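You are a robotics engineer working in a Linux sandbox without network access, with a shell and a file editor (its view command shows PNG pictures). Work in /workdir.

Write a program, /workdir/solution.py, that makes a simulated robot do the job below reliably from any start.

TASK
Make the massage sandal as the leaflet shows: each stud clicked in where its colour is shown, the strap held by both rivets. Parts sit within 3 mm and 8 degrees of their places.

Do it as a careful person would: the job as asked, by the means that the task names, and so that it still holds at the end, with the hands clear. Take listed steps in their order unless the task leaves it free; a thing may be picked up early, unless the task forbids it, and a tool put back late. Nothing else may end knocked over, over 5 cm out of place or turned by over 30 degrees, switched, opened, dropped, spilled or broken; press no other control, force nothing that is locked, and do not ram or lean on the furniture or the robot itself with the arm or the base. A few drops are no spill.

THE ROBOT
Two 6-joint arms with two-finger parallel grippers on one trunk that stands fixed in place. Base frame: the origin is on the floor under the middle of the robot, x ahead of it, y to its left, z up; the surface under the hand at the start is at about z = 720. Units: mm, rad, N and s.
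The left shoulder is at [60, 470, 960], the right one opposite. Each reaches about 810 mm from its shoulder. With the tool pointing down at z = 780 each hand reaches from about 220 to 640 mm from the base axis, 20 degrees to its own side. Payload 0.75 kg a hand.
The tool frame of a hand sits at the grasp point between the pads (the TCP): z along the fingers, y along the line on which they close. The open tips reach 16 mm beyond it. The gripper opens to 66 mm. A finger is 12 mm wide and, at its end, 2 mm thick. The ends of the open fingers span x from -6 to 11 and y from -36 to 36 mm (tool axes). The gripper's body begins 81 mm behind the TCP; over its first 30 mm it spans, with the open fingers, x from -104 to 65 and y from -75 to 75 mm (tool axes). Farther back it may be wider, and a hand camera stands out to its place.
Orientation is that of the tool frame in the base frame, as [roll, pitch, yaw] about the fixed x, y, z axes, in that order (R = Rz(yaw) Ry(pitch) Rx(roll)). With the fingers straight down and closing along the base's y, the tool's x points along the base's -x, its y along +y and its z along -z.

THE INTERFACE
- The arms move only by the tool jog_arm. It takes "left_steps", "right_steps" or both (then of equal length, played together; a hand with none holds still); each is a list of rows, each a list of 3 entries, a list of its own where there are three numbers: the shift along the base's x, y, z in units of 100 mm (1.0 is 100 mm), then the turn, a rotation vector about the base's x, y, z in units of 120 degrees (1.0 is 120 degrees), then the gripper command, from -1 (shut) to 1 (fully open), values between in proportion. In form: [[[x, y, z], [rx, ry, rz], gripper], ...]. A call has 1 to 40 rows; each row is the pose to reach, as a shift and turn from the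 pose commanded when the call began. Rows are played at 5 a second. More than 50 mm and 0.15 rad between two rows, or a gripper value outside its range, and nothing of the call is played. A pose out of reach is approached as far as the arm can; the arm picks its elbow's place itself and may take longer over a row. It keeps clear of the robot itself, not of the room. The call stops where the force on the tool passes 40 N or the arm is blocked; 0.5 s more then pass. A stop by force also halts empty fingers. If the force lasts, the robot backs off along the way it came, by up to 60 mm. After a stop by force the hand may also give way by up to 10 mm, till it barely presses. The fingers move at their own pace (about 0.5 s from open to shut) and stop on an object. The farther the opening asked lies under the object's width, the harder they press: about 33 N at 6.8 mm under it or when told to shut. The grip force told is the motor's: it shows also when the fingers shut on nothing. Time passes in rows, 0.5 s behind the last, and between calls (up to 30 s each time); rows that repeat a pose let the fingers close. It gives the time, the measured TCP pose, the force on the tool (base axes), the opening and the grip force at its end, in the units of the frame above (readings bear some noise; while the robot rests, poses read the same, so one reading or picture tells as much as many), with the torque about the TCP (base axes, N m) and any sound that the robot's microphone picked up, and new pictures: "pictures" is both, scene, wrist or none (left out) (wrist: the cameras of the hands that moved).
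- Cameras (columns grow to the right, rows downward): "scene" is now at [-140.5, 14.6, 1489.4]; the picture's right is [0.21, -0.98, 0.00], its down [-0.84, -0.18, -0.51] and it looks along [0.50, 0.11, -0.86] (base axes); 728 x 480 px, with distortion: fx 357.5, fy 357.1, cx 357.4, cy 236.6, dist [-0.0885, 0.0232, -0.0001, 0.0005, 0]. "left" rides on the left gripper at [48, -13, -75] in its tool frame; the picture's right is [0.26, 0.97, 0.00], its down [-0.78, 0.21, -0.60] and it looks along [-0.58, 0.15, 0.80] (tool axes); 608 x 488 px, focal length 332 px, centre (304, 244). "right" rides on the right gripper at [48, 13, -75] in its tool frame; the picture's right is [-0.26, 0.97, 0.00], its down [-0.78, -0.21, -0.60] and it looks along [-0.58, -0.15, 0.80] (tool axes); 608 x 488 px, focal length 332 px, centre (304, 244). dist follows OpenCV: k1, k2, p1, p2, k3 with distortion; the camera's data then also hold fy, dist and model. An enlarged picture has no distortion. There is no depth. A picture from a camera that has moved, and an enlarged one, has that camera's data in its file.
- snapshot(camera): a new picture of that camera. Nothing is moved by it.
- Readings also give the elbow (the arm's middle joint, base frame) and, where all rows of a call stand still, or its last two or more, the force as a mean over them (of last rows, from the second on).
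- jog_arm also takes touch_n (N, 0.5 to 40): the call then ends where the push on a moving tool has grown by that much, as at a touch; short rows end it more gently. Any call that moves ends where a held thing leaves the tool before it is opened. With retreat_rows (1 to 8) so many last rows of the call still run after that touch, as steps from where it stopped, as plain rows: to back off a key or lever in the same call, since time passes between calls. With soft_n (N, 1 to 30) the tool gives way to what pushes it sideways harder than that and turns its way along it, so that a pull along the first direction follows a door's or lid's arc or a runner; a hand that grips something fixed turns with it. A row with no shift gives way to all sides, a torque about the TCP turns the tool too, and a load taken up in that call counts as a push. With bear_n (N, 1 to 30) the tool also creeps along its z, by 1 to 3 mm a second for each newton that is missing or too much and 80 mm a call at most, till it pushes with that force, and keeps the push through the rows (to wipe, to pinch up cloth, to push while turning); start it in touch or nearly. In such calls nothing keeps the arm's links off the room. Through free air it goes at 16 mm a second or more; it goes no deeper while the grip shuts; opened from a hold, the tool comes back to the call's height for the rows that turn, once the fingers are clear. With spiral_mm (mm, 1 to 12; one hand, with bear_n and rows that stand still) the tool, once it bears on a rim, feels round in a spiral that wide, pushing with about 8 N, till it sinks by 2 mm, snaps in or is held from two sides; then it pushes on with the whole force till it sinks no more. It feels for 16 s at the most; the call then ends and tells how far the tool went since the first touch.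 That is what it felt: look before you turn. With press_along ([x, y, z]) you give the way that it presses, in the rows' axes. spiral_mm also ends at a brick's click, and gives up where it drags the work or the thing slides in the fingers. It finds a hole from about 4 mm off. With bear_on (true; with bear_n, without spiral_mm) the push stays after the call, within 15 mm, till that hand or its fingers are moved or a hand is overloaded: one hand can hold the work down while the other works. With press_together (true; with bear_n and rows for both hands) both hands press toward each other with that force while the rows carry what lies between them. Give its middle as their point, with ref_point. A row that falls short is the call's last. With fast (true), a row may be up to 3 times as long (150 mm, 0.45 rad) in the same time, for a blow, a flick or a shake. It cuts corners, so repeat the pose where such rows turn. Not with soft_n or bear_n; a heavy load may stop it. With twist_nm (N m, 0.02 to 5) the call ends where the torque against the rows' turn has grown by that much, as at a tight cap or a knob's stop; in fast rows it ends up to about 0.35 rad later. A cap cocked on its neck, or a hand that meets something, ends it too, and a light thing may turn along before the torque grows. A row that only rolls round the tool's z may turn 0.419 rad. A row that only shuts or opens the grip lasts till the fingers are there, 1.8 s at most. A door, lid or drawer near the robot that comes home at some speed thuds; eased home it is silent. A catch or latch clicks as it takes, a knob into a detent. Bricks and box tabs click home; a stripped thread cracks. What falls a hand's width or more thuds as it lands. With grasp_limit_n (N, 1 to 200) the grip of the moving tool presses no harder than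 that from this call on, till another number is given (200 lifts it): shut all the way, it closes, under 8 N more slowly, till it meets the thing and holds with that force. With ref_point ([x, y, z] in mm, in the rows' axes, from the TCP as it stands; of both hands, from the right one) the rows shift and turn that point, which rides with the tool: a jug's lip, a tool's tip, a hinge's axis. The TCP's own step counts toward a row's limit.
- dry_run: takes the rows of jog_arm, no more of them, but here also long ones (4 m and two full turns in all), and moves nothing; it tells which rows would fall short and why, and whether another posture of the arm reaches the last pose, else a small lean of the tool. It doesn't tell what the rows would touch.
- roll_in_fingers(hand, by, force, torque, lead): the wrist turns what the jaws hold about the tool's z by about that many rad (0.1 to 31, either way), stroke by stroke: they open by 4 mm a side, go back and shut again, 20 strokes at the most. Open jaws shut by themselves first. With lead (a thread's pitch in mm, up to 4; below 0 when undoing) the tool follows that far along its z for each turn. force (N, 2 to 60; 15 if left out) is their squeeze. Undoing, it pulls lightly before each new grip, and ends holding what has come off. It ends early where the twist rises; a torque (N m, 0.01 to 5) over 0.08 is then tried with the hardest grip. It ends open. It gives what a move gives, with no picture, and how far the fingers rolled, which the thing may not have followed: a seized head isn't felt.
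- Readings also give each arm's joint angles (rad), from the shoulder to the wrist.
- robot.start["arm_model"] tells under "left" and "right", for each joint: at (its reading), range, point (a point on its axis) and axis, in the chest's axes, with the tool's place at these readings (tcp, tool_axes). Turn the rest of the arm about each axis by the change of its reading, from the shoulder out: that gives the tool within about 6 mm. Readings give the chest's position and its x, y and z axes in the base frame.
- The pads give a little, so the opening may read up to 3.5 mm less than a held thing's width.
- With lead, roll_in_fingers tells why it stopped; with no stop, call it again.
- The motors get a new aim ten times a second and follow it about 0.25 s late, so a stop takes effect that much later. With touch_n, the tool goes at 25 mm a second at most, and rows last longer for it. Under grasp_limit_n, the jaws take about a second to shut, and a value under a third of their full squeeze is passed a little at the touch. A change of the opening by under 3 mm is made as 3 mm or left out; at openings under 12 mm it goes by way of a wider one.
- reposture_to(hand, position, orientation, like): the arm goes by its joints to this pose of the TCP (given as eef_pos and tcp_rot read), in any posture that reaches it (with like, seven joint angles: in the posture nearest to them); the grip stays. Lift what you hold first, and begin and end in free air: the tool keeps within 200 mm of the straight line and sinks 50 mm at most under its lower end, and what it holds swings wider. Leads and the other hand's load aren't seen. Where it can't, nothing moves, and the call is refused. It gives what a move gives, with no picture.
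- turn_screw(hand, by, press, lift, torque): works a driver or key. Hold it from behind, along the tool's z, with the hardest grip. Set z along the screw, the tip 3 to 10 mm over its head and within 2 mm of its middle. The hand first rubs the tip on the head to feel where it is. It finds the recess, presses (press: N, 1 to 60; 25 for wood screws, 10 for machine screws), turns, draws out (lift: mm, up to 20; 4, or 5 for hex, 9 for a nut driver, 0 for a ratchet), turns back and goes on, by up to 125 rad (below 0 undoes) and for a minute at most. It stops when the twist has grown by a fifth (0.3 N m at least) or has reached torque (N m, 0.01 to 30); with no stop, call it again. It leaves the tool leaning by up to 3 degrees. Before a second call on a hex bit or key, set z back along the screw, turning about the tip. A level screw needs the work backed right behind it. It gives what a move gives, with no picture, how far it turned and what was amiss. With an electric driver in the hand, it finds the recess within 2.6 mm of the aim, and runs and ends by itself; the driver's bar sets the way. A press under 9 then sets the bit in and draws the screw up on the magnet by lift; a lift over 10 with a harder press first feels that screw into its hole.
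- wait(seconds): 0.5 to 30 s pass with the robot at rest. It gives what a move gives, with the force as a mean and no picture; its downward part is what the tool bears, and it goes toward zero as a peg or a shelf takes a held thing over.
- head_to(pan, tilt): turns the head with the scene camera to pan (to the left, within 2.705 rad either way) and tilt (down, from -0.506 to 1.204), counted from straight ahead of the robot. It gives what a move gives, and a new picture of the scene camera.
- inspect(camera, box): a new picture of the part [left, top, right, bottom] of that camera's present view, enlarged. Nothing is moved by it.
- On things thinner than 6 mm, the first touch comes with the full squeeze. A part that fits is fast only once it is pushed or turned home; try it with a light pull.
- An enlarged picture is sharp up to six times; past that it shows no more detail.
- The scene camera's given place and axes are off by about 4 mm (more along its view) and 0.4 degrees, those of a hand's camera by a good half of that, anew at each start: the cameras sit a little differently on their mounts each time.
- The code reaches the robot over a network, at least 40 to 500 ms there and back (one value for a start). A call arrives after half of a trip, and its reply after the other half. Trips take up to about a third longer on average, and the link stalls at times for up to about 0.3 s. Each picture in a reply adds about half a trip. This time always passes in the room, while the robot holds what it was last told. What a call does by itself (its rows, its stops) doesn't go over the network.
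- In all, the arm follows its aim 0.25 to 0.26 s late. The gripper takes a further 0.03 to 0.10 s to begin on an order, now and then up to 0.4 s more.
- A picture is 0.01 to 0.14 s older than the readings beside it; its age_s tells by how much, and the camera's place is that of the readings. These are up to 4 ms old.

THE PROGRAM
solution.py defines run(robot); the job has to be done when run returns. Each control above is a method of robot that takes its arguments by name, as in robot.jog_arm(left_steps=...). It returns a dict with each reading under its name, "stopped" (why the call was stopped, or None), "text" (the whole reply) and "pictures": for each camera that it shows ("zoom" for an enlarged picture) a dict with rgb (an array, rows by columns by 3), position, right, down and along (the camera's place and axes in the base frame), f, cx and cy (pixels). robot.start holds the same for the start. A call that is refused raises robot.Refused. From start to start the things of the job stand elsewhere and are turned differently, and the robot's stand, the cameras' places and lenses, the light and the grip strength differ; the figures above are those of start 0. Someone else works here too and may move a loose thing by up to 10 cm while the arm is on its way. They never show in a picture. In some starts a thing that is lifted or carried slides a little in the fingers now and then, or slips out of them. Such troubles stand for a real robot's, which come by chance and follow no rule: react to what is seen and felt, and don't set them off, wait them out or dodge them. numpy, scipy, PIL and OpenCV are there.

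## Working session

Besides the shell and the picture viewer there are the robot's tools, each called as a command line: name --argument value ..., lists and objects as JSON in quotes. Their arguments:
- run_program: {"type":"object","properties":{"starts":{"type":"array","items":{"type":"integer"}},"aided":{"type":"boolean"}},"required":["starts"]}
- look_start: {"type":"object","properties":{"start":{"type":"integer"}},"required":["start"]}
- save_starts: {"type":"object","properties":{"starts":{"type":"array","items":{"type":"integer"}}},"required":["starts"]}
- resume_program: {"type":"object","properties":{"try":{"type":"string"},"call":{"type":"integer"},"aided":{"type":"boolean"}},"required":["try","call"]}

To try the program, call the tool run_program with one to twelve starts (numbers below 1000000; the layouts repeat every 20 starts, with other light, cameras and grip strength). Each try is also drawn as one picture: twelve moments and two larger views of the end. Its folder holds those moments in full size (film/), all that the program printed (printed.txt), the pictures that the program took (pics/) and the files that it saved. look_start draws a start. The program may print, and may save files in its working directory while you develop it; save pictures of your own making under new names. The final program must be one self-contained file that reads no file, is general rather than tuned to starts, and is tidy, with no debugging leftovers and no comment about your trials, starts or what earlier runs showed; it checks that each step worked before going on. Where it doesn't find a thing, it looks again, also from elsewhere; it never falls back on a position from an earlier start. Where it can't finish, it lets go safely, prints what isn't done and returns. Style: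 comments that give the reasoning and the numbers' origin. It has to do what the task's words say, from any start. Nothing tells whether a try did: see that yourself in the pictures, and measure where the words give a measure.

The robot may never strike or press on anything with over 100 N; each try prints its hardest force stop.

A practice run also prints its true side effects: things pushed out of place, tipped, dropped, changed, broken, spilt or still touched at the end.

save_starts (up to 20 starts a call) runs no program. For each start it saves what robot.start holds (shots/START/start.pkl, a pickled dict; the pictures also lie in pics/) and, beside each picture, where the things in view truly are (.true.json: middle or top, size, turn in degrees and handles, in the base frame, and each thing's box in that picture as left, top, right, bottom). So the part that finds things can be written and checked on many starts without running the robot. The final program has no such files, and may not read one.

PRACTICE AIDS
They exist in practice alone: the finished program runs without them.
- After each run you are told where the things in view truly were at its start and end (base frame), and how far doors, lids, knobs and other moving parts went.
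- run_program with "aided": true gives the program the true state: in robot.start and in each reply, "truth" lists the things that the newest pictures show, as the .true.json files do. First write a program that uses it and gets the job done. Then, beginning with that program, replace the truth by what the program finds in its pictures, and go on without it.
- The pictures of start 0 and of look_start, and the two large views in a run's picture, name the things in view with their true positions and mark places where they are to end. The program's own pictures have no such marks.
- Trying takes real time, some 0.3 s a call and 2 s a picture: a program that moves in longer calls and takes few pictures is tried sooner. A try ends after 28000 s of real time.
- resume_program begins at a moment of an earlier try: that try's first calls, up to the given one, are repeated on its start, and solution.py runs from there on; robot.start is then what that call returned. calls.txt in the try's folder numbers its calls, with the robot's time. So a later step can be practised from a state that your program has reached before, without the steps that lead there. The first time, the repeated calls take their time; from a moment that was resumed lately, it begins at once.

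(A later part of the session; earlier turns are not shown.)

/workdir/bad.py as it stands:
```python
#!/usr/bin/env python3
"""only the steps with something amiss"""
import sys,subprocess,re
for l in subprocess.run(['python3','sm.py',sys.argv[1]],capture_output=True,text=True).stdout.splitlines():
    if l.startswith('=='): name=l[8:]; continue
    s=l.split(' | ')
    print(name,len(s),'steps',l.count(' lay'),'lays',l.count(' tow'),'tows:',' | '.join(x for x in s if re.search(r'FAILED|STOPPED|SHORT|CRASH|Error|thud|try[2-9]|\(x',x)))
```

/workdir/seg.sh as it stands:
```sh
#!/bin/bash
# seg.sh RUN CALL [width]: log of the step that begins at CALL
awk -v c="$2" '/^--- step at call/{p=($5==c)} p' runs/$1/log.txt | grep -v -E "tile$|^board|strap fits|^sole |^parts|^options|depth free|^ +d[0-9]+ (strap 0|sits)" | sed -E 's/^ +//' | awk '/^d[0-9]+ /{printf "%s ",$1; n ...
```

run_program --starts '[34,40,41,42,43,44,45,46,49,50]' --aided true

```text
start 34: the program ran to its end; ended at 1446 s after 788 calls; force stops 0; side effects: massage stud1 on the floor; picture: runs/037_start34/film.png
truly, at the start (base frame, mm): wooden sandal sole middle [540.0, 19.0, 742.0], turned -50.0 degrees; black sandal strap middle [313.0, 19.0, 763.0], turned -112.0 degrees; large red massage stud middle [420.0, 210.0, 747.0], turned -90.0 degrees; medium yellow massage stud middle [327.0, 285.0, 738.0], turned -126.0 degrees; small blue massage stud middle [420.0, -210.0, 746.0], turned -90.0 degrees; large red massage stud middle [517.0, -237.0, 741.0], turned -36.0 degrees; medium yellow massage stud middle [470.0, 210.0, 746.0], turned -90.0 degrees; small blue massage stud middle [273.0, 237.0, 736.0], turned 64.0 degrees; medium yellow massage stud middle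 [488.0, -293.0, 738.0], turned 69.0 degrees; large red massage stud middle [491.0, 312.0, 741.0], turned -63.0 degrees; medium yellow massage stud middle [420.0, -260.0, 746.0], turned -90.0 degrees; small blue massage stud middle [399.0, 306.0, 736.0], turned -141.0 degrees; brass rivet middle [370.0, -210.0, 743.0], turned -90.0 degrees; brass rivet middle [297.0, -282.0, 736.0], turned -153.0 degrees; grey work board middle [410.0, 0.0, 732.0], turned -90.0 degrees; pale blue toothbrush middle [715.0, 291.0, 727.0], turned 95.0 degrees
truly, at the end (base frame, mm): wooden sandal sole middle [385.0, -107.0, 742.0], turned 22.0 degrees; black sandal strap middle [474.0, -508.0, 753.0], turned 64.0 degrees; large red massage stud middle [283.0, -148.0, 756.0], turned -15.0 degrees; small blue massage stud middle [384.0, -111.0, 755.0], turned -95.0 degrees; large red massage stud middle [453.0, -54.0, 756.0], turned -120.0 degrees; medium yellow massage stud middle [306.0, -119.0, 756.0], turned -167.0 degrees; medium yellow massage stud middle [420.0, -95.0, 756.0], turned -60.0 degrees; large red massage stud middle [339.0, -108.0, 756.0], turned -169.0 degrees; medium yellow massage stud middle [467.0, -94.0, 756.0], turned 159.0 degrees; small blue massage stud middle [319.0, -154.0, 755.0], turned 118.0 degrees; brass rivet middle [370.0, -210.0, 743.0], turned -90.0 degrees; brass rivet middle [298.0, -284.0, 736.0], turned -64.0 degrees
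Did not work: the fingers missed a blue part
Did not work: no part that is still needed can be taken
Did not work: no part that is still needed can be taken
Did not work: no part that is still needed can be taken
Did not work: no part that is still needed can be taken
Did not work: no part that is still needed can be taken
Did not work: no part that is still needed can be taken
Did not work: no part that is still needed can be taken
Did not work: no part that is still needed can be taken
Did not work: no part that is still needed can be taken
Did not work: no part that is still needed can be taken
Did not work: no part that is still needed can be taken
Did not work: no part that is still needed can be taken
Did not work: no part that is still needed can be taken
Not done: 1 yellow part(s) not clicked in; 2 brass part(s) not clicked in; the strap is not on the sole

start 40: the program ran to its end; ended at 1911 s after 1006 calls; force stops 0; side effects: none; picture: runs/037_start40/film.png
truly, at the start (base frame, mm): wooden sandal sole middle [501.0, 1.0, 742.0], turned -9.0 degrees; black sandal strap middle [410.0, 233.0, 763.0], turned -158.0 degrees; large red massage stud middle [504.0, 251.0, 741.0], turned -87.0 degrees; medium yellow massage stud middle [391.0, 359.0, 738.0], turned -119.0 degrees; small blue massage stud middle [470.0, -110.0, 746.0], turned -90.0 degrees; large red massage stud middle [520.0, -110.0, 747.0], turned -90.0 degrees; medium yellow massage stud middle [623.0, 327.0, 730.0], turned -3.0 degrees; small blue massage stud middle [420.0, 310.0, 746.0], turned -90.0 degrees; medium yellow massage stud middle [579.0, -147.0, 738.0], turned -137.0 degrees; large red massage stud middle [638.0, 398.0, 731.0], turned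 86.0 degrees; medium yellow massage stud middle [470.0, -160.0, 746.0], turned -90.0 degrees; small blue massage stud middle [470.0, 360.0, 746.0], turned -90.0 degrees; brass rivet middle [361.0, -122.0, 736.0], turned 69.0 degrees; brass rivet middle [380.0, -173.0, 736.0], turned 88.0 degrees; grey work board middle [460.0, 100.0, 732.0], turned -90.0 degrees
truly, at the end (base frame, mm): wooden sandal sole middle [375.0, 66.0, 742.0], turned -72.0 degrees; black sandal strap middle [380.0, 43.0, 780.0], turned -71.0 degrees; large red massage stud middle [376.0, 112.0, 756.0], turned -112.0 degrees; medium yellow massage stud middle [385.0, 31.0, 756.0], turned -168.0 degrees; small blue massage stud middle [332.0, 134.0, 755.0], turned -30.0 degrees; large red massage stud middle [424.0, -5.0, 756.0], turned -86.0 degrees; medium yellow massage stud middle [367.0, 146.0, 756.0], turned -122.0 degrees; small blue massage stud middle [417.0, -40.0, 755.0], turned 124.0 degrees; medium yellow massage stud middle [342.0, 99.0, 756.0], turned -90.0 degrees; large red massage stud middle [340.0, 171.0, 756.0], turned -43.0 degrees; medium yellow massage stud middle [383.0, -16.0, 756.0], turned -96.0 degrees; small blue massage stud middle [371.0, 67.0, 755.0], turned -169.0 degrees; brass rivet middle [409.0, 82.0, 756.0], turned 61.0 degrees; brass rivet middle [335.0, 57.0, 756.0], turned 44.0 degrees
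Did not work: it is not where it was
Done: ten studs and both rivets have clicked in.

start 41: the program ran to its end; ended at 1501 s after 798 calls; force stops 0; side effects: none; picture: runs/037_start41/film.png
truly, at the start (base frame, mm): wooden sandal sole middle [472.0, 0.0, 742.0], turned -90.0 degrees; black sandal strap middle [339.0, 54.0, 763.0], turned -18.0 degrees; large red massage stud middle [420.0, 210.0, 747.0], turned -90.0 degrees; medium yellow massage stud middle [370.0, 260.0, 746.0], turned -90.0 degrees; small blue massage stud middle [420.0, -210.0, 746.0], turned -90.0 degrees; large red massage stud middle [540.0, -210.0, 740.0], turned 88.0 degrees; medium yellow massage stud middle [537.0, 177.0, 738.0], turned -80.0 degrees; small blue massage stud middle [384.0, 155.0, 736.0], turned 49.0 degrees; medium yellow massage stud middle [517.0, -246.0, 738.0], turned -35.0 degrees; large red massage stud middle [488.0, 319.0, 741.0], turned 81.0 degrees; medium yellow massage stud middle [434.0, -305.0, 738.0], turned 5.0 degrees; small blue massage stud middle [420.0, 260.0, 746.0], turned -90.0 degrees; brass rivet middle [335.0, -180.0, 736.0], turned 5.0 degrees; brass rivet middle [310.0, -242.0, 736.0], turned 19.0 degrees; grey work board middle [410.0, 0.0, 732.0], turned -90.0 degrees; pale blue toothbrush middle [715.0, 291.0, 727.0], turned 95.0 degrees
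truly, at the end (base frame, mm): wooden sandal sole middle [399.0, 49.0, 742.0], turned -148.0 degrees; black sandal strap middle [377.0, 38.0, 780.0], turned -147.0 degrees; large red massage stud middle [492.0, 109.0, 756.0], turned -134.0 degrees; medium yellow massage stud middle [474.0, 76.0, 756.0], turned -148.0 degrees; small blue massage stud middle [306.0, -17.0, 755.0], turned 162.0 degrees; large red massage stud middle [342.0, -15.0, 756.0], turned 60.0 degrees; medium yellow massage stud middle [422.0, 89.0, 756.0], turned 180.0 degrees; small blue massage stud middle [399.0, 53.0, 755.0], turned -164.0 degrees; medium yellow massage stud middle [367.0, 31.0, 756.0], turned -74.0 degrees; large red massage stud middle [444.0, 59.0, 756.0], turned 22.0 degrees; medium yellow massage stud middle [321.0, 21.0, 756.0], turned 105.0 degrees; small blue massage stud middle [455.0, 107.0, 755.0], turned -120.0 degrees; brass rivet middle [422.0, 20.0, 756.0], turned 49.0 degrees; brass rivet middle [380.0, 86.0, 756.0], turned 59.0 degrees
Done: ten studs and both rivets have clicked in.

start 42: the program ran to its end; ended at 1813 s after 978 calls; force stops 0; side effects: none; picture: runs/037_start42/film.png
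truly, at the start (base frame, mm): wooden sandal sole middle [471.0, 10.0, 742.0], turned -91.0 degrees; black sandal strap middle [308.0, 48.0, 763.0], turned -58.0 degrees; large red massage stud middle [397.0, 186.0, 741.0], turned -123.0 degrees; medium yellow massage stud middle [336.0, 274.0, 738.0], turned -139.0 degrees; small blue massage stud middle [415.0, -199.0, 746.0], turned -91.0 degrees; large red massage stud middle [508.0, -199.0, 741.0], turned 17.0 degrees; medium yellow massage stud middle [472.0, 220.0, 746.0], turned -91.0 degrees; small blue massage stud middle [322.0, 181.0, 736.0], turned 172.0 degrees; medium yellow massage stud middle [563.0, -219.0, 730.0], turned 25.0 degrees; large red massage stud middle [538.0, 252.0, 741.0], turned -135.0 degrees; medium yellow massage stud middle [404.0, -288.0, 738.0], turned -125.0 degrees; small blue massage stud middle [434.0, 317.0, 736.0], turned -63.0 degrees; brass rivet middle [365.0, -198.0, 743.0], turned -91.0 degrees; brass rivet middle [334.0, -216.0, 736.0], turned 134.0 degrees; grey work board middle [409.0, 11.0, 732.0], turned -91.0 degrees
truly, at the end (base frame, mm): wooden sandal sole middle [355.0, -40.0, 742.0], turned -49.0 degrees; black sandal strap middle [369.0, -59.0, 780.0], turned -50.0 degrees; large red massage stud middle [339.0, 3.0, 756.0], turned 177.0 degrees; medium yellow massage stud middle [377.0, -70.0, 756.0], turned 77.0 degrees; small blue massage stud middle [433.0, -123.0, 755.0], turned -89.0 degrees; large red massage stud middle [427.0, -88.0, 756.0], turned 48.0 degrees; medium yellow massage stud middle [318.0, 31.0, 756.0], turned -175.0 degrees; small blue massage stud middle [289.0, 7.0, 755.0], turned 15.0 degrees; medium yellow massage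 stud middle [312.0, -23.0, 756.0], turned 43.0 degrees; large red massage stud middle [283.0, 43.0, 756.0], turned 14.0 degrees; medium yellow massage stud middle [394.0, -113.0, 756.0], turned -166.0 degrees; small blue massage stud middle [351.0, -41.0, 755.0], turned 60.0 degrees; brass rivet middle [321.0, -64.0, 756.0], turned 105.0 degrees; brass rivet middle [380.0, -13.0, 756.0], turned 175.0 degrees
Did not work: the blue part has swung in the fingers
Did not work: the blue part has swung in the fingers
Did not work: a yellow part is not where it was
Done: ten studs and both rivets have clicked in.

start 43: the program ran to its end; ended at 1878 s after 1045 calls; force stops 0; side effects: none; picture: runs/037_start43/film.png
truly, at the start (base frame, mm): wooden sandal sole middle [539.0, -217.0, 742.0], turned -59.0 degrees; black sandal strap middle [311.0, -166.0, 763.0], turned 83.0 degrees; large red massage stud middle [395.0, -26.0, 741.0], turned 108.0 degrees; medium yellow massage stud middle [329.0, 35.0, 738.0], turned -56.0 degrees; small blue massage stud middle [420.0, -410.0, 746.0], turned -90.0 degrees; large red massage stud middle [470.0, -410.0, 747.0], turned -90.0 degrees; medium yellow massage stud middle [470.0, 10.0, 746.0], turned -90.0 degrees; small blue massage stud middle [297.0, -29.0, 736.0], turned 19.0 degrees; medium yellow massage stud middle [509.0, -469.0, 738.0], turned 0.0 degrees; large red massage stud middle [437.0, 189.0, 730.0], turned 61.0 degrees; medium yellow massage stud middle [420.0, -460.0, 746.0], turned -90.0 degrees; small blue massage stud middle [392.0, 107.0, 736.0], turned -88.0 degrees; brass rivet middle [311.0, -443.0, 736.0], turned -60.0 degrees; grey work board middle [410.0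, -200.0, 732.0], turned -90.0 degrees; cream brush cup middle [610.0, -570.0, 768.0], turned -90.0 degrees; steel dish for used swabs middle [600.0, -700.0, 729.0], turned -2.0 degrees
truly, at the end (base frame, mm): wooden sandal sole middle [350.0, -108.0, 742.0], turned -51.0 degrees; black sandal strap middle [363.0, -129.0, 780.0], turned -51.0 degrees; large red massage stud middle [336.0, -65.0, 756.0], turned 137.0 degrees; medium yellow massage stud middle [317.0, -38.0, 761.0], turned 19.0 degrees; small blue massage stud middle [347.0, -109.0, 755.0], turned -118.0 degrees; large red massage stud middle [421.0, -158.0, 756.0], turned -82.0 degrees; medium yellow massage stud middle [372.0, -138.0, 756.0], turned -5.0 degrees; small blue massage stud middle [426.0, -193.0, 755.0], turned -96.0 degrees; medium yellow massage stud middle [308.0, -89.0, 756.0], turned -29.0 degrees; large red massage stud middle [281.0, -22.0, 756.0], turned -47.0 degrees; medium yellow massage stud middle [387.0, -183.0, 756.0], turned -67.0 degrees; small blue massage stud middle [287.0, -59.0, 755.0], turned 61.0 degrees; brass rivet middle [376.0, -82.0, 756.0], turned 167.0 degrees; brass rivet middle [316.0, -131.0, 756.0], turned 119.0 degrees
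Did not work: a yellow part did not click
Not done: a yellow part was pressed hard but did not click

start 44: the program ran to its end; ended at 1635 s after 916 calls; force stops 0; side effects: none; picture: runs/037_start44/film.png
truly, at the start (base frame, mm): wooden sandal sole middle [458.0, -64.0, 742.0], turned -7.0 degrees; black sandal strap middle [362.0, 80.0, 763.0], turned 51.0 degrees; large red massage stud middle [435.0, 217.0, 741.0], turned -10.0 degrees; medium yellow massage stud middle [346.0, 359.0, 738.0], turned 49.0 degrees; small blue massage stud middle [420.0, -160.0, 746.0], turned -90.0 degrees; large red massage stud middle [539.0, -185.0, 741.0], turned 83.0 degrees; medium yellow massage stud middle [500.0, 232.0, 738.0], turned 6.0 degrees; small blue massage stud middle [329.0, 271.0, 736.0], turned 29.0 degrees; medium yellow massage stud middle [536.0, -242.0, 738.0], turned -96.0 degrees; large red massage stud middle [503.0, 348.0, 741.0], turned -32.0 degrees; medium yellow massage stud middle [447.0, -245.0, 738.0], turned 84.0 degrees; small blue massage stud middle [448.0, 366.0, 736.0], turned 30.0 degrees; brass rivet middle [370.0, -160.0, 743.0], turned -90.0 degrees; brass rivet middle [396.0, -262.0, 736.0], turned 14.0 degrees; grey work board middle [410.0, 50.0, 732.0], turned -90.0 degrees; cream brush cup middle [610.0, -320.0, 768.0], turned -90.0 degrees
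truly, at the end (base frame, mm): wooden sandal sole middle [400.0, -70.0, 742.0], turned -8.0 degrees; black sandal strap middle [424.0, -75.0, 780.0], turned -7.0 degrees; large red massage stud middle [290.0, -55.0, 756.0], turned -142.0 degrees; small blue massage stud middle [397.0, -73.0, 755.0], turned -101.0 degrees; large red massage stud middle [485.0, -58.0, 756.0], turned 60.0 degrees; medium yellow massage stud middle [436.0, -77.0, 756.0], turned 105.0 degrees; small blue massage stud middle [513.0, -80.0, 755.0], turned -91.0 degrees; medium yellow massage stud middle [325.0, -42.0, 756.0], turned -54.0 degrees; large red massage stud middle [359.0, -48.0, 756.0], turned -154.0 degrees; medium yellow massage stud middle [356.0, -85.0, 756.0], turned -74.0 degrees; small blue massage stud middle [320.0, -78.0, 755.0], turned 47.0 degrees; brass rivet middle [401.0, -33.0, 756.0], turned 159.0 degrees; brass rivet middle [390.0, -110.0, 756.0], turned -179.0 degrees; horsehair polish brush middle [600.0, -630.0, 738.0], turned -78.0 degrees
Done: ten studs and both rivets have clicked in.

start 45: the program ran to its end; ended at 1857 s after 1039 calls; force stops 0; side effects: none; picture: runs/037_start45/film.png
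truly, at the start (base frame, mm): wooden sandal sole middle [596.0, -133.0, 742.0], turned 69.0 degrees; black sandal strap middle [392.0, -39.0, 763.0], turned -19.0 degrees; large red massage stud middle [472.0, 100.0, 747.0], turned -91.0 degrees; medium yellow massage stud middle [362.0, 169.0, 738.0], turned -58.0 degrees; small blue massage stud middle [468.0, -320.0, 746.0], turned -91.0 degrees; large red massage stud middle [588.0, -321.0, 740.0], turned 89.0 degrees; medium yellow massage stud middle [528.0, 66.0, 738.0], turned 10.0 degrees; small blue massage stud middle [359.0, 132.0, 736.0], turned -90.0 degrees; large red massage stud middle [549.0, 193.0, 741.0], turned 79.0 degrees; medium yellow massage stud middle [454.0, -409.0, 738.0], turned -19.0 degrees; small blue massage stud middle [478.0, 197.0, 736.0], turned 51.0 degrees; brass rivet middle [357.0, -322.0, 736.0], turned -74.0 degrees; brass rivet middle [363.0, -390.0, 736.0], turned -70.0 degrees; grey work board middle [460.0, -110.0, 732.0], turned -91.0 degrees
truly, at the end (base frame, mm): wooden sandal sole middle [412.0, -20.0, 742.0], turned -50.0 degrees; black sandal strap middle [426.0, -40.0, 780.0], turned -50.0 degrees; large red massage stud middle [342.0, 65.0, 756.0], turned -70.0 degrees; medium yellow massage stud middle [376.0, 52.0, 756.0], turned 90.0 degrees; small blue massage stud middle [348.0, 28.0, 755.0], turned 179.0 degrees; large red massage stud middle [397.0, 24.0, 756.0], turned 46.0 degrees; medium yellow massage stud middle [434.0, -49.0, 756.0], turned -33.0 degrees; small blue massage stud middle [408.0, -20.0, 755.0], turned -162.0 degrees; medium yellow massage stud middle [370.0, -1.0, 756.0], turned 15.0 degrees; large red massage stud middle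 [483.0, -68.0, 756.0], turned 95.0 degrees; medium yellow massage stud middle [450.0, -94.0, 756.0], turned 169.0 degrees; small blue massage stud middle [489.0, -104.0, 755.0], turned -90.0 degrees; brass rivet middle [378.0, -43.0, 756.0], turned 136.0 degrees; brass rivet middle [438.0, 7.0, 756.0], turned 151.0 degrees
Done: ten studs and both rivets have clicked in.

start 46: the program ran to its end; ended at 1547 s after 843 calls; force stops 0; side effects: none; picture: runs/037_start46/film.png
truly, at the start (base frame, mm): wooden sandal sole middle [581.0, -55.0, 742.0], turned -49.0 degrees; black sandal strap middle [340.0, -20.0, 763.0], turned -20.0 degrees; large red massage stud middle [476.0, 116.0, 741.0], turned -103.0 degrees; medium yellow massage stud middle [395.0, 252.0, 738.0], turned -125.0 degrees; large red massage stud middle [565.0, -263.0, 741.0], turned -169.0 degrees; medium yellow massage stud middle [574.0, 125.0, 738.0], turned -131.0 degrees; small blue massage stud middle [365.0, 132.0, 736.0], turned -57.0 degrees; large red massage stud middle [578.0, 187.0, 741.0], turned -81.0 degrees; medium yellow massage stud middle [470.0, -310.0, 746.0], turned -90.0 degrees; small blue massage stud middle [470.0, 210.0, 746.0], turned -90.0 degrees; brass rivet middle [420.0, -260.0, 743.0], turned -90.0 degrees; brass rivet middle [358.0, -352.0, 736.0], turned 0.0 degrees; grey work board middle [460.0, -50.0, 732.0], turned -90.0 degrees
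truly, at the end (base frame, mm): wooden sandal sole middle [409.0, -26.0, 742.0], turned -52.0 degrees; black sandal strap middle [422.0, -47.0, 780.0], turned -52.0 degrees; large red massage stud middle [395.0, 18.0, 756.0], turned 147.0 degrees; medium yellow massage stud middle [376.0, 47.0, 756.0], turned 88.0 degrees; small blue massage stud middle [483.0, -112.0, 755.0], turned 163.0 degrees; large red massage stud middle [478.0, -77.0, 756.0], turned -128.0 degrees; medium yellow massage stud middle [430.0, -56.0, 756.0], turned -148.0 degrees; small blue massage stud middle [346.0, 25.0, 755.0], turned 46.0 degrees; medium yellow massage stud middle [444.0, -101.0, 756.0], turned -108.0 degrees; large red massage stud middle [342.0, 62.0, 756.0], turned -43.0 degrees; medium yellow massage stud middle [367.0, -6.0, 756.0], turned -130.0 degrees; small blue massage stud middle [405.0, -26.0, 755.0], turned 141.0 degrees; brass rivet middle [374.0, -47.0, 756.0], turned 134.0 degrees; brass rivet middle [436.0, 0.0, 756.0], turned 177.0 degrees
Done: ten studs and both rivets have clicked in.

start 49: the program ran to its end; ended at 2236 s after 1125 calls; force stops 1, the hardest at 40 N; side effects: none; picture: runs/037_start49/film.png
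truly, at the start (base frame, mm): wooden sandal sole middle [535.0, -190.0, 742.0], turned -174.0 degrees; black sandal strap middle [383.0, -41.0, 763.0], turned 27.0 degrees; large red massage stud middle [477.0, 108.0, 747.0], turned -90.0 degrees; medium yellow massage stud middle [316.0, 130.0, 730.0], turned 180.0 degrees; small blue massage stud middle [474.0, -312.0, 746.0], turned -90.0 degrees; large red massage stud middle [551.0, -291.0, 741.0], turned 57.0 degrees; medium yellow massage stud middle [499.0, 67.0, 738.0], turned -107.0 degrees; small blue massage stud middle [459.0, 58.0, 736.0], turned -96.0 degrees; medium yellow massage stud middle [555.0, -352.0, 738.0], turned 65.0 degrees; large red massage stud middle [527.0, 157.0, 747.0], turned -90.0 degrees; medium yellow massage stud middle [477.0, -398.0, 738.0], turned 57.0 degrees; small blue massage stud middle [483.0, 190.0, 736.0], turned 37.0 degrees; brass rivet middle [375.0, -317.0, 736.0], turned 69.0 degrees; brass rivet middle [361.0, -376.0, 736.0], turned 64.0 degrees; cream brush cup middle [660.0, -470.0, 768.0], turned -90.0 degrees; grey work board middle [465.0, -102.0, 732.0], turned -90.0 degrees
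truly, at the end (base frame, mm): wooden sandal sole middle [375.0, -53.0, 742.0], turned -90.0 degrees; black sandal strap middle [373.0, -77.0, 780.0], turned -90.0 degrees; large red massage stud middle [374.0, 58.0, 756.0], turned -41.0 degrees; medium yellow massage stud middle [373.0, -89.0, 756.0], turned 3.0 degrees; small blue massage stud middle [355.0, 26.0, 755.0], turned -93.0 degrees; large red massage stud middle [390.0, -9.0, 756.0], turned 118.0 degrees; medium yellow massage stud middle [392.0, 26.0, 756.0], turned -121.0 degrees; small blue massage stud middle [372.0, -50.0, 755.0], turned 28.0 degrees; medium yellow massage stud middle [353.0, -12.0, 756.0], turned -61.0 degrees; large red massage stud middle [399.0, -135.0, 756.0], turned 179.0 degrees; medium yellow massage stud middle [357.0, -133.0, 756.0], turned 123.0 degrees; small blue massage stud middle [381.0, -166.0, 755.0], turned -76.0 degrees; brass rivet middle [412.0, -48.0, 756.0], turned 73.0 degrees; brass rivet middle [334.0, -49.0, 756.0], turned 60.0 degrees
Did not work: the fingers missed a yellow part
Did not work: the sole is not where it was
Did not work: the brass part has swung in the fingers
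Did not work: the brass part has swung in the fingers
Done: ten studs and both rivets have clicked in.

start 50: the program ran to its end; ended at 1598 s after 813 calls; force stops 0; side effects: none; picture: runs/037_start50/film.png
truly, at the start (base frame, mm): wooden sandal sole middle [477.0, 29.0, 742.0], turned 88.0 degrees; black sandal strap middle [317.0, 126.0, 763.0], turned -85.0 degrees; large red massage stud middle [420.0, 260.0, 747.0], turned -90.0 degrees; medium yellow massage stud middle [287.0, 348.0, 738.0], turned -29.0 degrees; small blue massage stud middle [420.0, -160.0, 746.0], turned -90.0 degrees; large red massage stud middle [522.0, -183.0, 741.0], turned -48.0 degrees; medium yellow massage stud middle [467.0, 222.0, 738.0], turned -37.0 degrees; small blue massage stud middle [273.0, 253.0, 736.0], turned 89.0 degrees; medium yellow massage stud middle [532.0, -236.0, 738.0], turned -55.0 degrees; large red massage stud middle [472.0, 342.0, 741.0], turned 94.0 degrees; medium yellow massage stud middle [446.0, -257.0, 738.0], turned 0.0 degrees; small blue massage stud middle [420.0, 310.0, 746.0], turned -90.0 degrees; brass rivet middle [350.0, -133.0, 736.0], turned 81.0 degrees; brass rivet middle [386.0, -278.0, 726.0], turned -88.0 degrees; grey work board middle [410.0, 50.0, 732.0], turned -90.0 degrees; pale blue toothbrush middle [715.0, 341.0, 727.0], turned 95.0 degrees
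truly, at the end (base frame, mm): wooden sandal sole middle [353.0, 41.0, 742.0], turned 126.0 degrees; black sandal strap middle [341.0, 62.0, 780.0], turned 125.0 degrees; large red massage stud middle [285.0, 94.0, 756.0], turned 40.0 degrees; medium yellow massage stud middle [394.0, 19.0, 756.0], turned 90.0 degrees; small blue massage stud middle [414.0, -12.0, 755.0], turned -120.0 degrees; large red massage stud middle [417.0, -49.0, 756.0], turned -34.0 degrees; medium yellow massage stud middle [321.0, 117.0, 756.0], turned 58.0 degrees; small blue massage stud middle [357.0, 41.0, 755.0], turned 89.0 degrees; large red massage stud middle [365.0, -4.0, 756.0], turned -93.0 degrees; medium yellow massage stud middle [384.0, -33.0, 756.0], turned -89.0 degrees; small blue massage stud middle [282.0, 130.0, 755.0], turned -163.0 degrees; brass rivet middle [389.0, 61.0, 756.0], turned -60.0 degrees; brass rivet middle [325.0, 16.0, 756.0], turned -13.0 degrees
Done: ten studs and both rivets have clicked in.
```

```bash
cd /workdir; python3 bad.py 037 | cut -c1-520; python3 sm.py 037_start34 | cut -c1-900; grep -n -B12 -A2 "thud" runs/037_start34/log.txt | cut -c1-200
```

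```text
037_start34 20 steps 4 lays 2 tows: @390 l bl(394,304,736) a-40 FAILED the fingers missed a blue part HEARD ['heard: thud, thud'] | @630 FAILED no part that is still needed can be taken | (x12) | @774 FAILED no part that is still needed can be taken END ['1 yellow part(s) not clicked in', '2 brass part(s) not clicked i
037_start40 30 steps 9 lays 3 tows: @457 l re(455,237,743) a-140 FAILED it is not where it was
037_start41 23 steps 8 lays 1 tows: 
037_start42 28 steps 6 lays 1 tows: @255 r ye(413,-283,738) a50 felt SET8 try2 | @514 l bl(453,136,736) a-40 FAILED the blue part has swung in the fingers | @555 FAILED the blue part has swung in the fingers | @639 r ye(311,-215,742) a-130 w5.56 FAILED a yellow part is not where it was
037_start43 29 steps 9 lays 2 tows: @466 r ye(448,-295,738) a50 SET4 try2 | @563 l bl(319,81,736) a50 SET2 try2 | @717 r ye(496,-234,738) a-40 felt felt SET1 silent try2 | @790 PRESSED 1 False True ([315.0, -35.0, 761.0], 6.0, 82) FAILED a yellow part did not click
037_start44 24 steps 7 lays 1 tows: @286 r ye(312,-193,738) a50 SET4 try2
037_start45 29 steps 9 lays 4 tows: @92 tow+++++ SHORT ["right hand out of reach, approached as far as the arm can: row tow+ | @840 r br(408,-241,736) a50 felt felt felt SET11 silent try2 | @966 r br(409,-241,736) a50 SET10 try2
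037_start46 24 steps 6 lays 1 tows: 
037_start49 34 steps 10 lays 3 tows: @272 r ye(480,-402,738) a110 w5.56 FAILED the fingers missed a yellow part | @379 l re(527,155,745) a40 STOPPED stopped in row 11 (left hand): the force on the tool passed it SET7 | @446 r ye(487,-2,738) a50 SET6 try2 | @746 r ye(493,-99,738) a50 FAILED the sole is not where it was | @867 l br(460,38,736) a50 felt FAILED the brass part has swung in the fingers | @909 FAILED the brass part has swung in the fingers
037_start50 21 steps 6 lays 1 tows: @453 l ye(450,159,738) a50 SET8 try2 | @538 l ye(369,-120,738) a50 felt SET6 try3
== runs/037_start34
@0 l bl(271,241,736) a-120 lay | @55 l ye(467,212,745) a20 felt SET1 | @108 tow++++ | @138 l bl(313,233,736) a50 SET9 | @179 r ye(419,-257,745) a20 SET8 try1 | @230 r re(516,-234,739) a20 SET7 try1 | @286 r bl(419,-207,745) a20 SET5 silent | @325 PRESSED 5 True False ([376.0, -122.0, 755.0], -92.0, 0) | @352 l re(487,313,739) a30 SET3 | @390 l bl(394,304,736) a-40 FAILED the fingers missed a blue part HEARD ['heard: thud, thud'] | @411 l re(417,211,745) a30 SET0 | @451 r ye(489,-295,738) a100 lay | @475 tow+ | @502 r ye(315,-216,738) a50 SET6 | @541 strap r lay | @565 l bl(344,284,736) a-90 w15 lay | @589 r bl(384,102,736) a50 SET2 | @630 FAILED no part that is still needed can be taken | (x12) | @774 FAILED no part that is still needed can be taken END ['1 yellow part(s) not clicked in', '2 brass part(s) not clicked i
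628-    part [-1.6, 17.5, -7.8] [-0.91, -0.42, -0.03] [72.0, 1.0] [71.0, 1.0]
629-      miss [-0.28, -1.4, 0.71] [2.5, -0.8, 0.2]
630-    d156 part
631-    part [-0.9, -3.4, 0.9] [-0.9, -0.43, -0.04] [73.0, 0.0] [73.0, 0.0]
632-      ease [0.27, 0.24, -0.62] [-0.6, 3.6, 0.0, -2.4, -17.1, -5.5] [-2.6, -0.5, 0.8]
633-      ease [0.18, 0.62, 0.78] [0.2, 5.6, 0.0, 1.2, -6.4, -3.6] [-3.3, 1.2, 3.3]
634-    d157 part
635-    part [0.03, -0.91, 0.08] [-0.9, -0.43, -0.03] [71.0, 0.0] [66.0, 0.0]
636-    TOUCH blue -0.21 -0.7 [-1.6, 2.0, 5.2]
637-    grip miss [-0.14, 1.35, 0.93] False
638-  [shut] 707.9 [409.1, 312.1, 747.7] F [-2.1, 1.0, 5.4] w 0.0  
639-FAILED the fingers missed a blue part
640:    HEARD ['heard: thud, thud']
641---- step at call 411 t 711.1 cpu 55.3
642-board 10 [408.7, 2.0, 0.0] 0.29 [4.8, 0.0, -6.9] 0.2
```

```bash
cd /workdir; ./seg.sh 037_start43 717 150 | tail -36; ./seg.sh 037_start43 790 150 | grep -v "miss\|sole\|spots" | tail -14; grep -h STANDS runs/03[567]*/log.txt | cut -c1-80
```

```text
d304 sole [0.07, 0.96, 0.56] [0.19, 0.18, -0.12] 303 232.0
d305 tip [-0.7, -1.9, 11.4] [0.02, -0.07, -1.0] hole [0.0] [0.0, 0.0, 0.0]
ease [-0.33, 0.24, 0.49] [-0.4, 6.2, 0.8, -0.6, -4.1, -3.2] [-0.3, -1.6, 1.8]
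d306 held [-3.5, -0.4, 19.7] -40.55 -0.0 [71.0, 0.0] [71.0, 0.0] 1
d307 sole [0.19, -0.48, -0.27] [0.14, -0.5, 0.15] 307 239.0
d308 tip [-0.7, 0.2, 4.8] [0.02, -0.05, -1.0] hole [0.0] [0.0, 0.0, 0.0]
ease [-1.64, -0.33, 0.12] [-0.3, 5.5, 0.0, 2.3, -6.4, -6.6] [-0.4, 0.2, 1.8]
ease [-0.03, -0.46, -0.8] [-0.4, 0.7, 0.0, 1.3, -7.1, -5.9] [-0.2, -0.9, 1.8]
ease [0.97, 0.13, 0.0] [-0.0, 0.0, 0.0, 3.2, -0.2, -2.8] [-0.8, -0.7, 1.6]
ease [1.13, 0.78, 1.73] [0.5, 6.8, 0.0, 4.6, -1.2, -4.6] [-1.2, -1.4, 3.7]
[stroke 0.3 [1.1 0.8]] 1361.7 [325.4, -33.8, 780.5] F [-1.2, -1.4, 3.7] w 14.3  
[bear 0.3] 1363.9 [325.4, -33.8, 780.5] F [-1.2, -2.9, 6.1] w 14.3  
d309 held [-3.4, -0.1, 19.8] -40.55 0.0 [69.0, 0.0] [69.0, 0.0] 1
d310 sole [-0.07, -0.21, -0.23] [-0.26, 0.42, -0.06] 326 268.0
d311 tip [1.43, 1.22, -0.07] [0.04, -0.04, -1.0] hole [0.0] [0.0, 0.0, 0.0]
SLIDE yellow -0.07 off 1.88 0.0
[felt 3.7 [1.  2.3]] 1381.5 [325.1, -32.8, 776.9] F [-3.4, -2.4, 7.6] w 14.3  
d312 miss [-1.2, 2.9, 7.0] [4.0, 4.3, -3.0]
miss [-0.58, -0.9, -0.58] [0.5, 0.2, -2.8]
d313 held [-3.8, -0.7, 19.4] -40.59 -0.0 [70.0, 0.0] [57.0, 0.0] 3
d314 sole [0.64, 0.57, 1.15] [0.97, -1.29, -0.06] 308 266.0
d315 tip [-0.0, -0.2, 12.5] [0.0, -0.08, -1.0] hole [0.0] [0.0, 0.0, 0.0]
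ease [-0.03, -1.21, -0.02] [0.3, 4.5, 0.0, 12.1, -14.2, -19.0] [-1.1, -0.7, 2.3]
d316 held [-3.7, -0.4, 19.5] -40.62 -0.0 [69.0, 0.0] [54.0, 0.0] 3
d317 sole [0.2, -0.54, -0.84] [-0.76, 1.13, -0.05] 309 238.0
d318 tip [-0.2, -0.5, 4.8] [0.06, -0.03, -1.0] hole [0.0] [0.0, 0.0, 0.0]
ease [1.11, 0.88, 1.82] [0.4, 6.4, 0.0, 7.3, -6.0, -9.9] [-1.3, -0.8, 2.1]
ease [0.11, 0.35, -0.27] [0.2, 3.5, 2.8, 2.3, -1.2, -3.0] [-1.6, -1.0, 1.9]
ease [0.08, -0.59, -0.41] [0.0, 6.7, 0.0, 3.2, -4.0, -5.7] [0.4, -0.8, 1.1]
[stroke 2.4 [ 0.1 -0.6]] 1395.0 [323.5, -35.3, 778.3] F [0.4, -0.8, 1.1] w 14.3  
[bear 3.5] 1397.3 [323.7, -35.0, 777.2] F [-1.2, -2.6, 5.5] w 14.3  
[felt 10.1 [-1.   1.5]] 1414.7 [322.5, -33.9, 770.4] F [-3.8, -1.0, 10.9] w 14.3  
[press 7] 1416.7 [323.1, -33.4, 769.8] F [-3.6, -3.8, 21.0] w 14.3  
[press 12] 1418.3 [322.9, -33.4, 768.7] F [-4.2, -4.9, 26.3] w 14.3  
[let off] 1420.0 [322.9, -33.5, 768.9] F [-1.9, -1.5, 12.5] w 14.3  
SET yellow 1 False attempt 2 ([315.0, -35.0, 761.0], 5.0, 81)
--- step at call 790 t 1423.4 cpu 123.12
d319 strap [479.0, -688.6, 753.4] [0.4, -1.6, 124.1] ([477.0, -699.0, 753.0], 124.0, 0)
arrived right [0.26, 0.05, 0.62] [-0.09, -0.0, 0.32]
d325 STANDS yellow [60.0] [42.0] [-0.93, 1.6, 2.35]
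[dome 2.3] 1453.2 [323.5, -25.6, 785.3] F [0.9, 2.6, 5.5] w 0.0  
[press 7] 1455.2 [323.3, -26.7, 784.9] F [-2.4, -4.0, 12.8] w 0.0  
[press 14] 1457.2 [323.6, -26.6, 784.7] F [1.9, 0.4, 23.0] w 0.0  
[press 21] 1459.2 [324.0, -26.5, 784.9] F [-1.2, -1.9, 33.7] w 0.0  
[press 23] 1460.5 [324.0, -26.6, 784.9] F [-3.3, -5.6, 33.5] w 0.0  
[press 26] 1461.7 [324.0, -26.5, 784.9] F [0.0, -3.6, 36.1] w 0.0  
[let off] 1464.1 [324.0, -26.7, 785.3] F [0.9, 1.8, 9.5] w 0.0  
PRESSED 1 False True ([315.0, -35.0, 761.0], 6.0, 82)
FAILED a yellow part did not click
    STANDS yellow [64.0] [64.0] [0.09, 0.07, -0.89]
    STANDS brass [0.0] [0.0] [0.0, 0.0, 0.0]
    STANDS blue [61.0] [61.0] [-0.17, -0.21, -1.61]
    STANDS blue [53.0] [53.0] [-0.18, -0.03, -1.48]
    STANDS blue [44.0] [44.0] [0.22, -0.09, -1.57]
    STANDS red [77.0] [77.0] [0.16, 0.11, -1.49]
    STANDS brass [73.0] [73.0] [-1.19, 1.8, 0.91]
    STANDS brass [74.0] [73.0] [-1.11, 1.93, 1.31]
    STANDS brass [74.0] [74.0] [-1.45, 1.24, 1.0]
    STANDS brass [74.0] [72.0] [0.22, 1.92, 0.62]
    STANDS blue [54.0] [54.0] [-0.21, -0.32, -1.91]
    STANDS blue [57.0] [57.0] [0.11, 0.12, -0.77]
    STANDS blue [55.0] [55.0] [-0.05, -0.09, -0.95]
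    STANDS blue [53.0] [53.0] [0.35, -0.03, -1.61]
    STANDS yellow [87.0] [85.0] [0.32, 0.11, -0.94]
    STANDS brass [74.0] [74.0] [0.24, 1.44, 0.52]
    STANDS brass [73.0] [73.0] [-0.56, 2.44, 0.86]
    STANDS blue [30.0] [30.0] [0.4, 0.05, 0.78]
    STANDS brass [74.0] [74.0] [-0.89, 1.24, 0.64]
    STANDS brass [73.0] [73.0] [-1.79, 1.26, 1.34]
    STANDS brass [73.0] [73.0] [-1.27, 1.75, 1.17]
    STANDS blue [32.0] [32.0] [0.11, -0.15, -0.52]
    STANDS blue [61.0] [61.0] [0.12, 0.04, -1.18]
    STANDS blue [52.0] [52.0] [0.06, 0.14, -1.14]
    STANDS brass [73.0] [69.0] [0.09, 1.49, -0.19]
    STANDS brass [72.0] [72.0] [-0.33, 2.45, 0.15]
    STANDS yellow [56.0] [56.0] [0.08, -0.07, -1.19]
    STANDS brass [73.0] [73.0] [-1.79, -0.86, 0.55]
    STANDS blue [48.0] [48.0] [0.28, -0.07, -1.36]
    STANDS yellow [61.0] [61.0] [-0.0, 0.28, -0.95]
    STANDS brass [74.0] [74.0] [-0.46, 2.0, 1.18]
    STANDS brass [74.0] [74.0] [0.26, 2.18, 0.64]
    STANDS yellow [63.0] [63.0] [0.08, 0.02, -0.76]
    STANDS yellow [65.0] [65.0] [0.05, -0.18, -1.02]
    STANDS brass [74.0] [74.0] [-0.82, 1.19, 0.44]
    STANDS brass [74.0] [74.0] [-1.31, 0.23, 0.09]
    STANDS blue [52.0] [52.0] [0.11, -0.09, -1.12]
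    STANDS yellow [60.0] [42.0] [-0.93, 1.6, 2.35]
    STANDS yellow [64.0] [40.0] [-0.47, 1.25, 0.52]
    STANDS brass [74.0] [73.0] [-0.76, 1.99, 1.35]
    STANDS blue [79.0] [79.0] [-0.03, -0.07, -0.84]
    STANDS brass [75.0] [74.0] [-1.83, 0.25, 1.18]
    STANDS red [57.0] [56.0] [-0.1, 0.09, -1.88]
    STANDS yellow [72.0] [72.0] [-0.15, -0.32, -1.44]
    STANDS brass [73.0] [73.0] [-2.03, 0.82, 1.02]
    STANDS red [58.0] [55.0] [-0.1, 0.11, -2.18]
    STANDS yellow [65.0] [65.0] [0.21, -0.19, -0.43]
    STANDS blue [54.0] [53.0] [-0.22, -0.16, -1.99]
    STANDS blue [48.0] [48.0] [-0.2, 0.06, -1.62]
    STANDS brass [74.0] [72.0] [0.28, 1.85, 1.08]
    STANDS brass [74.0] [74.0] [-0.34, 1.97, 1.11]
```

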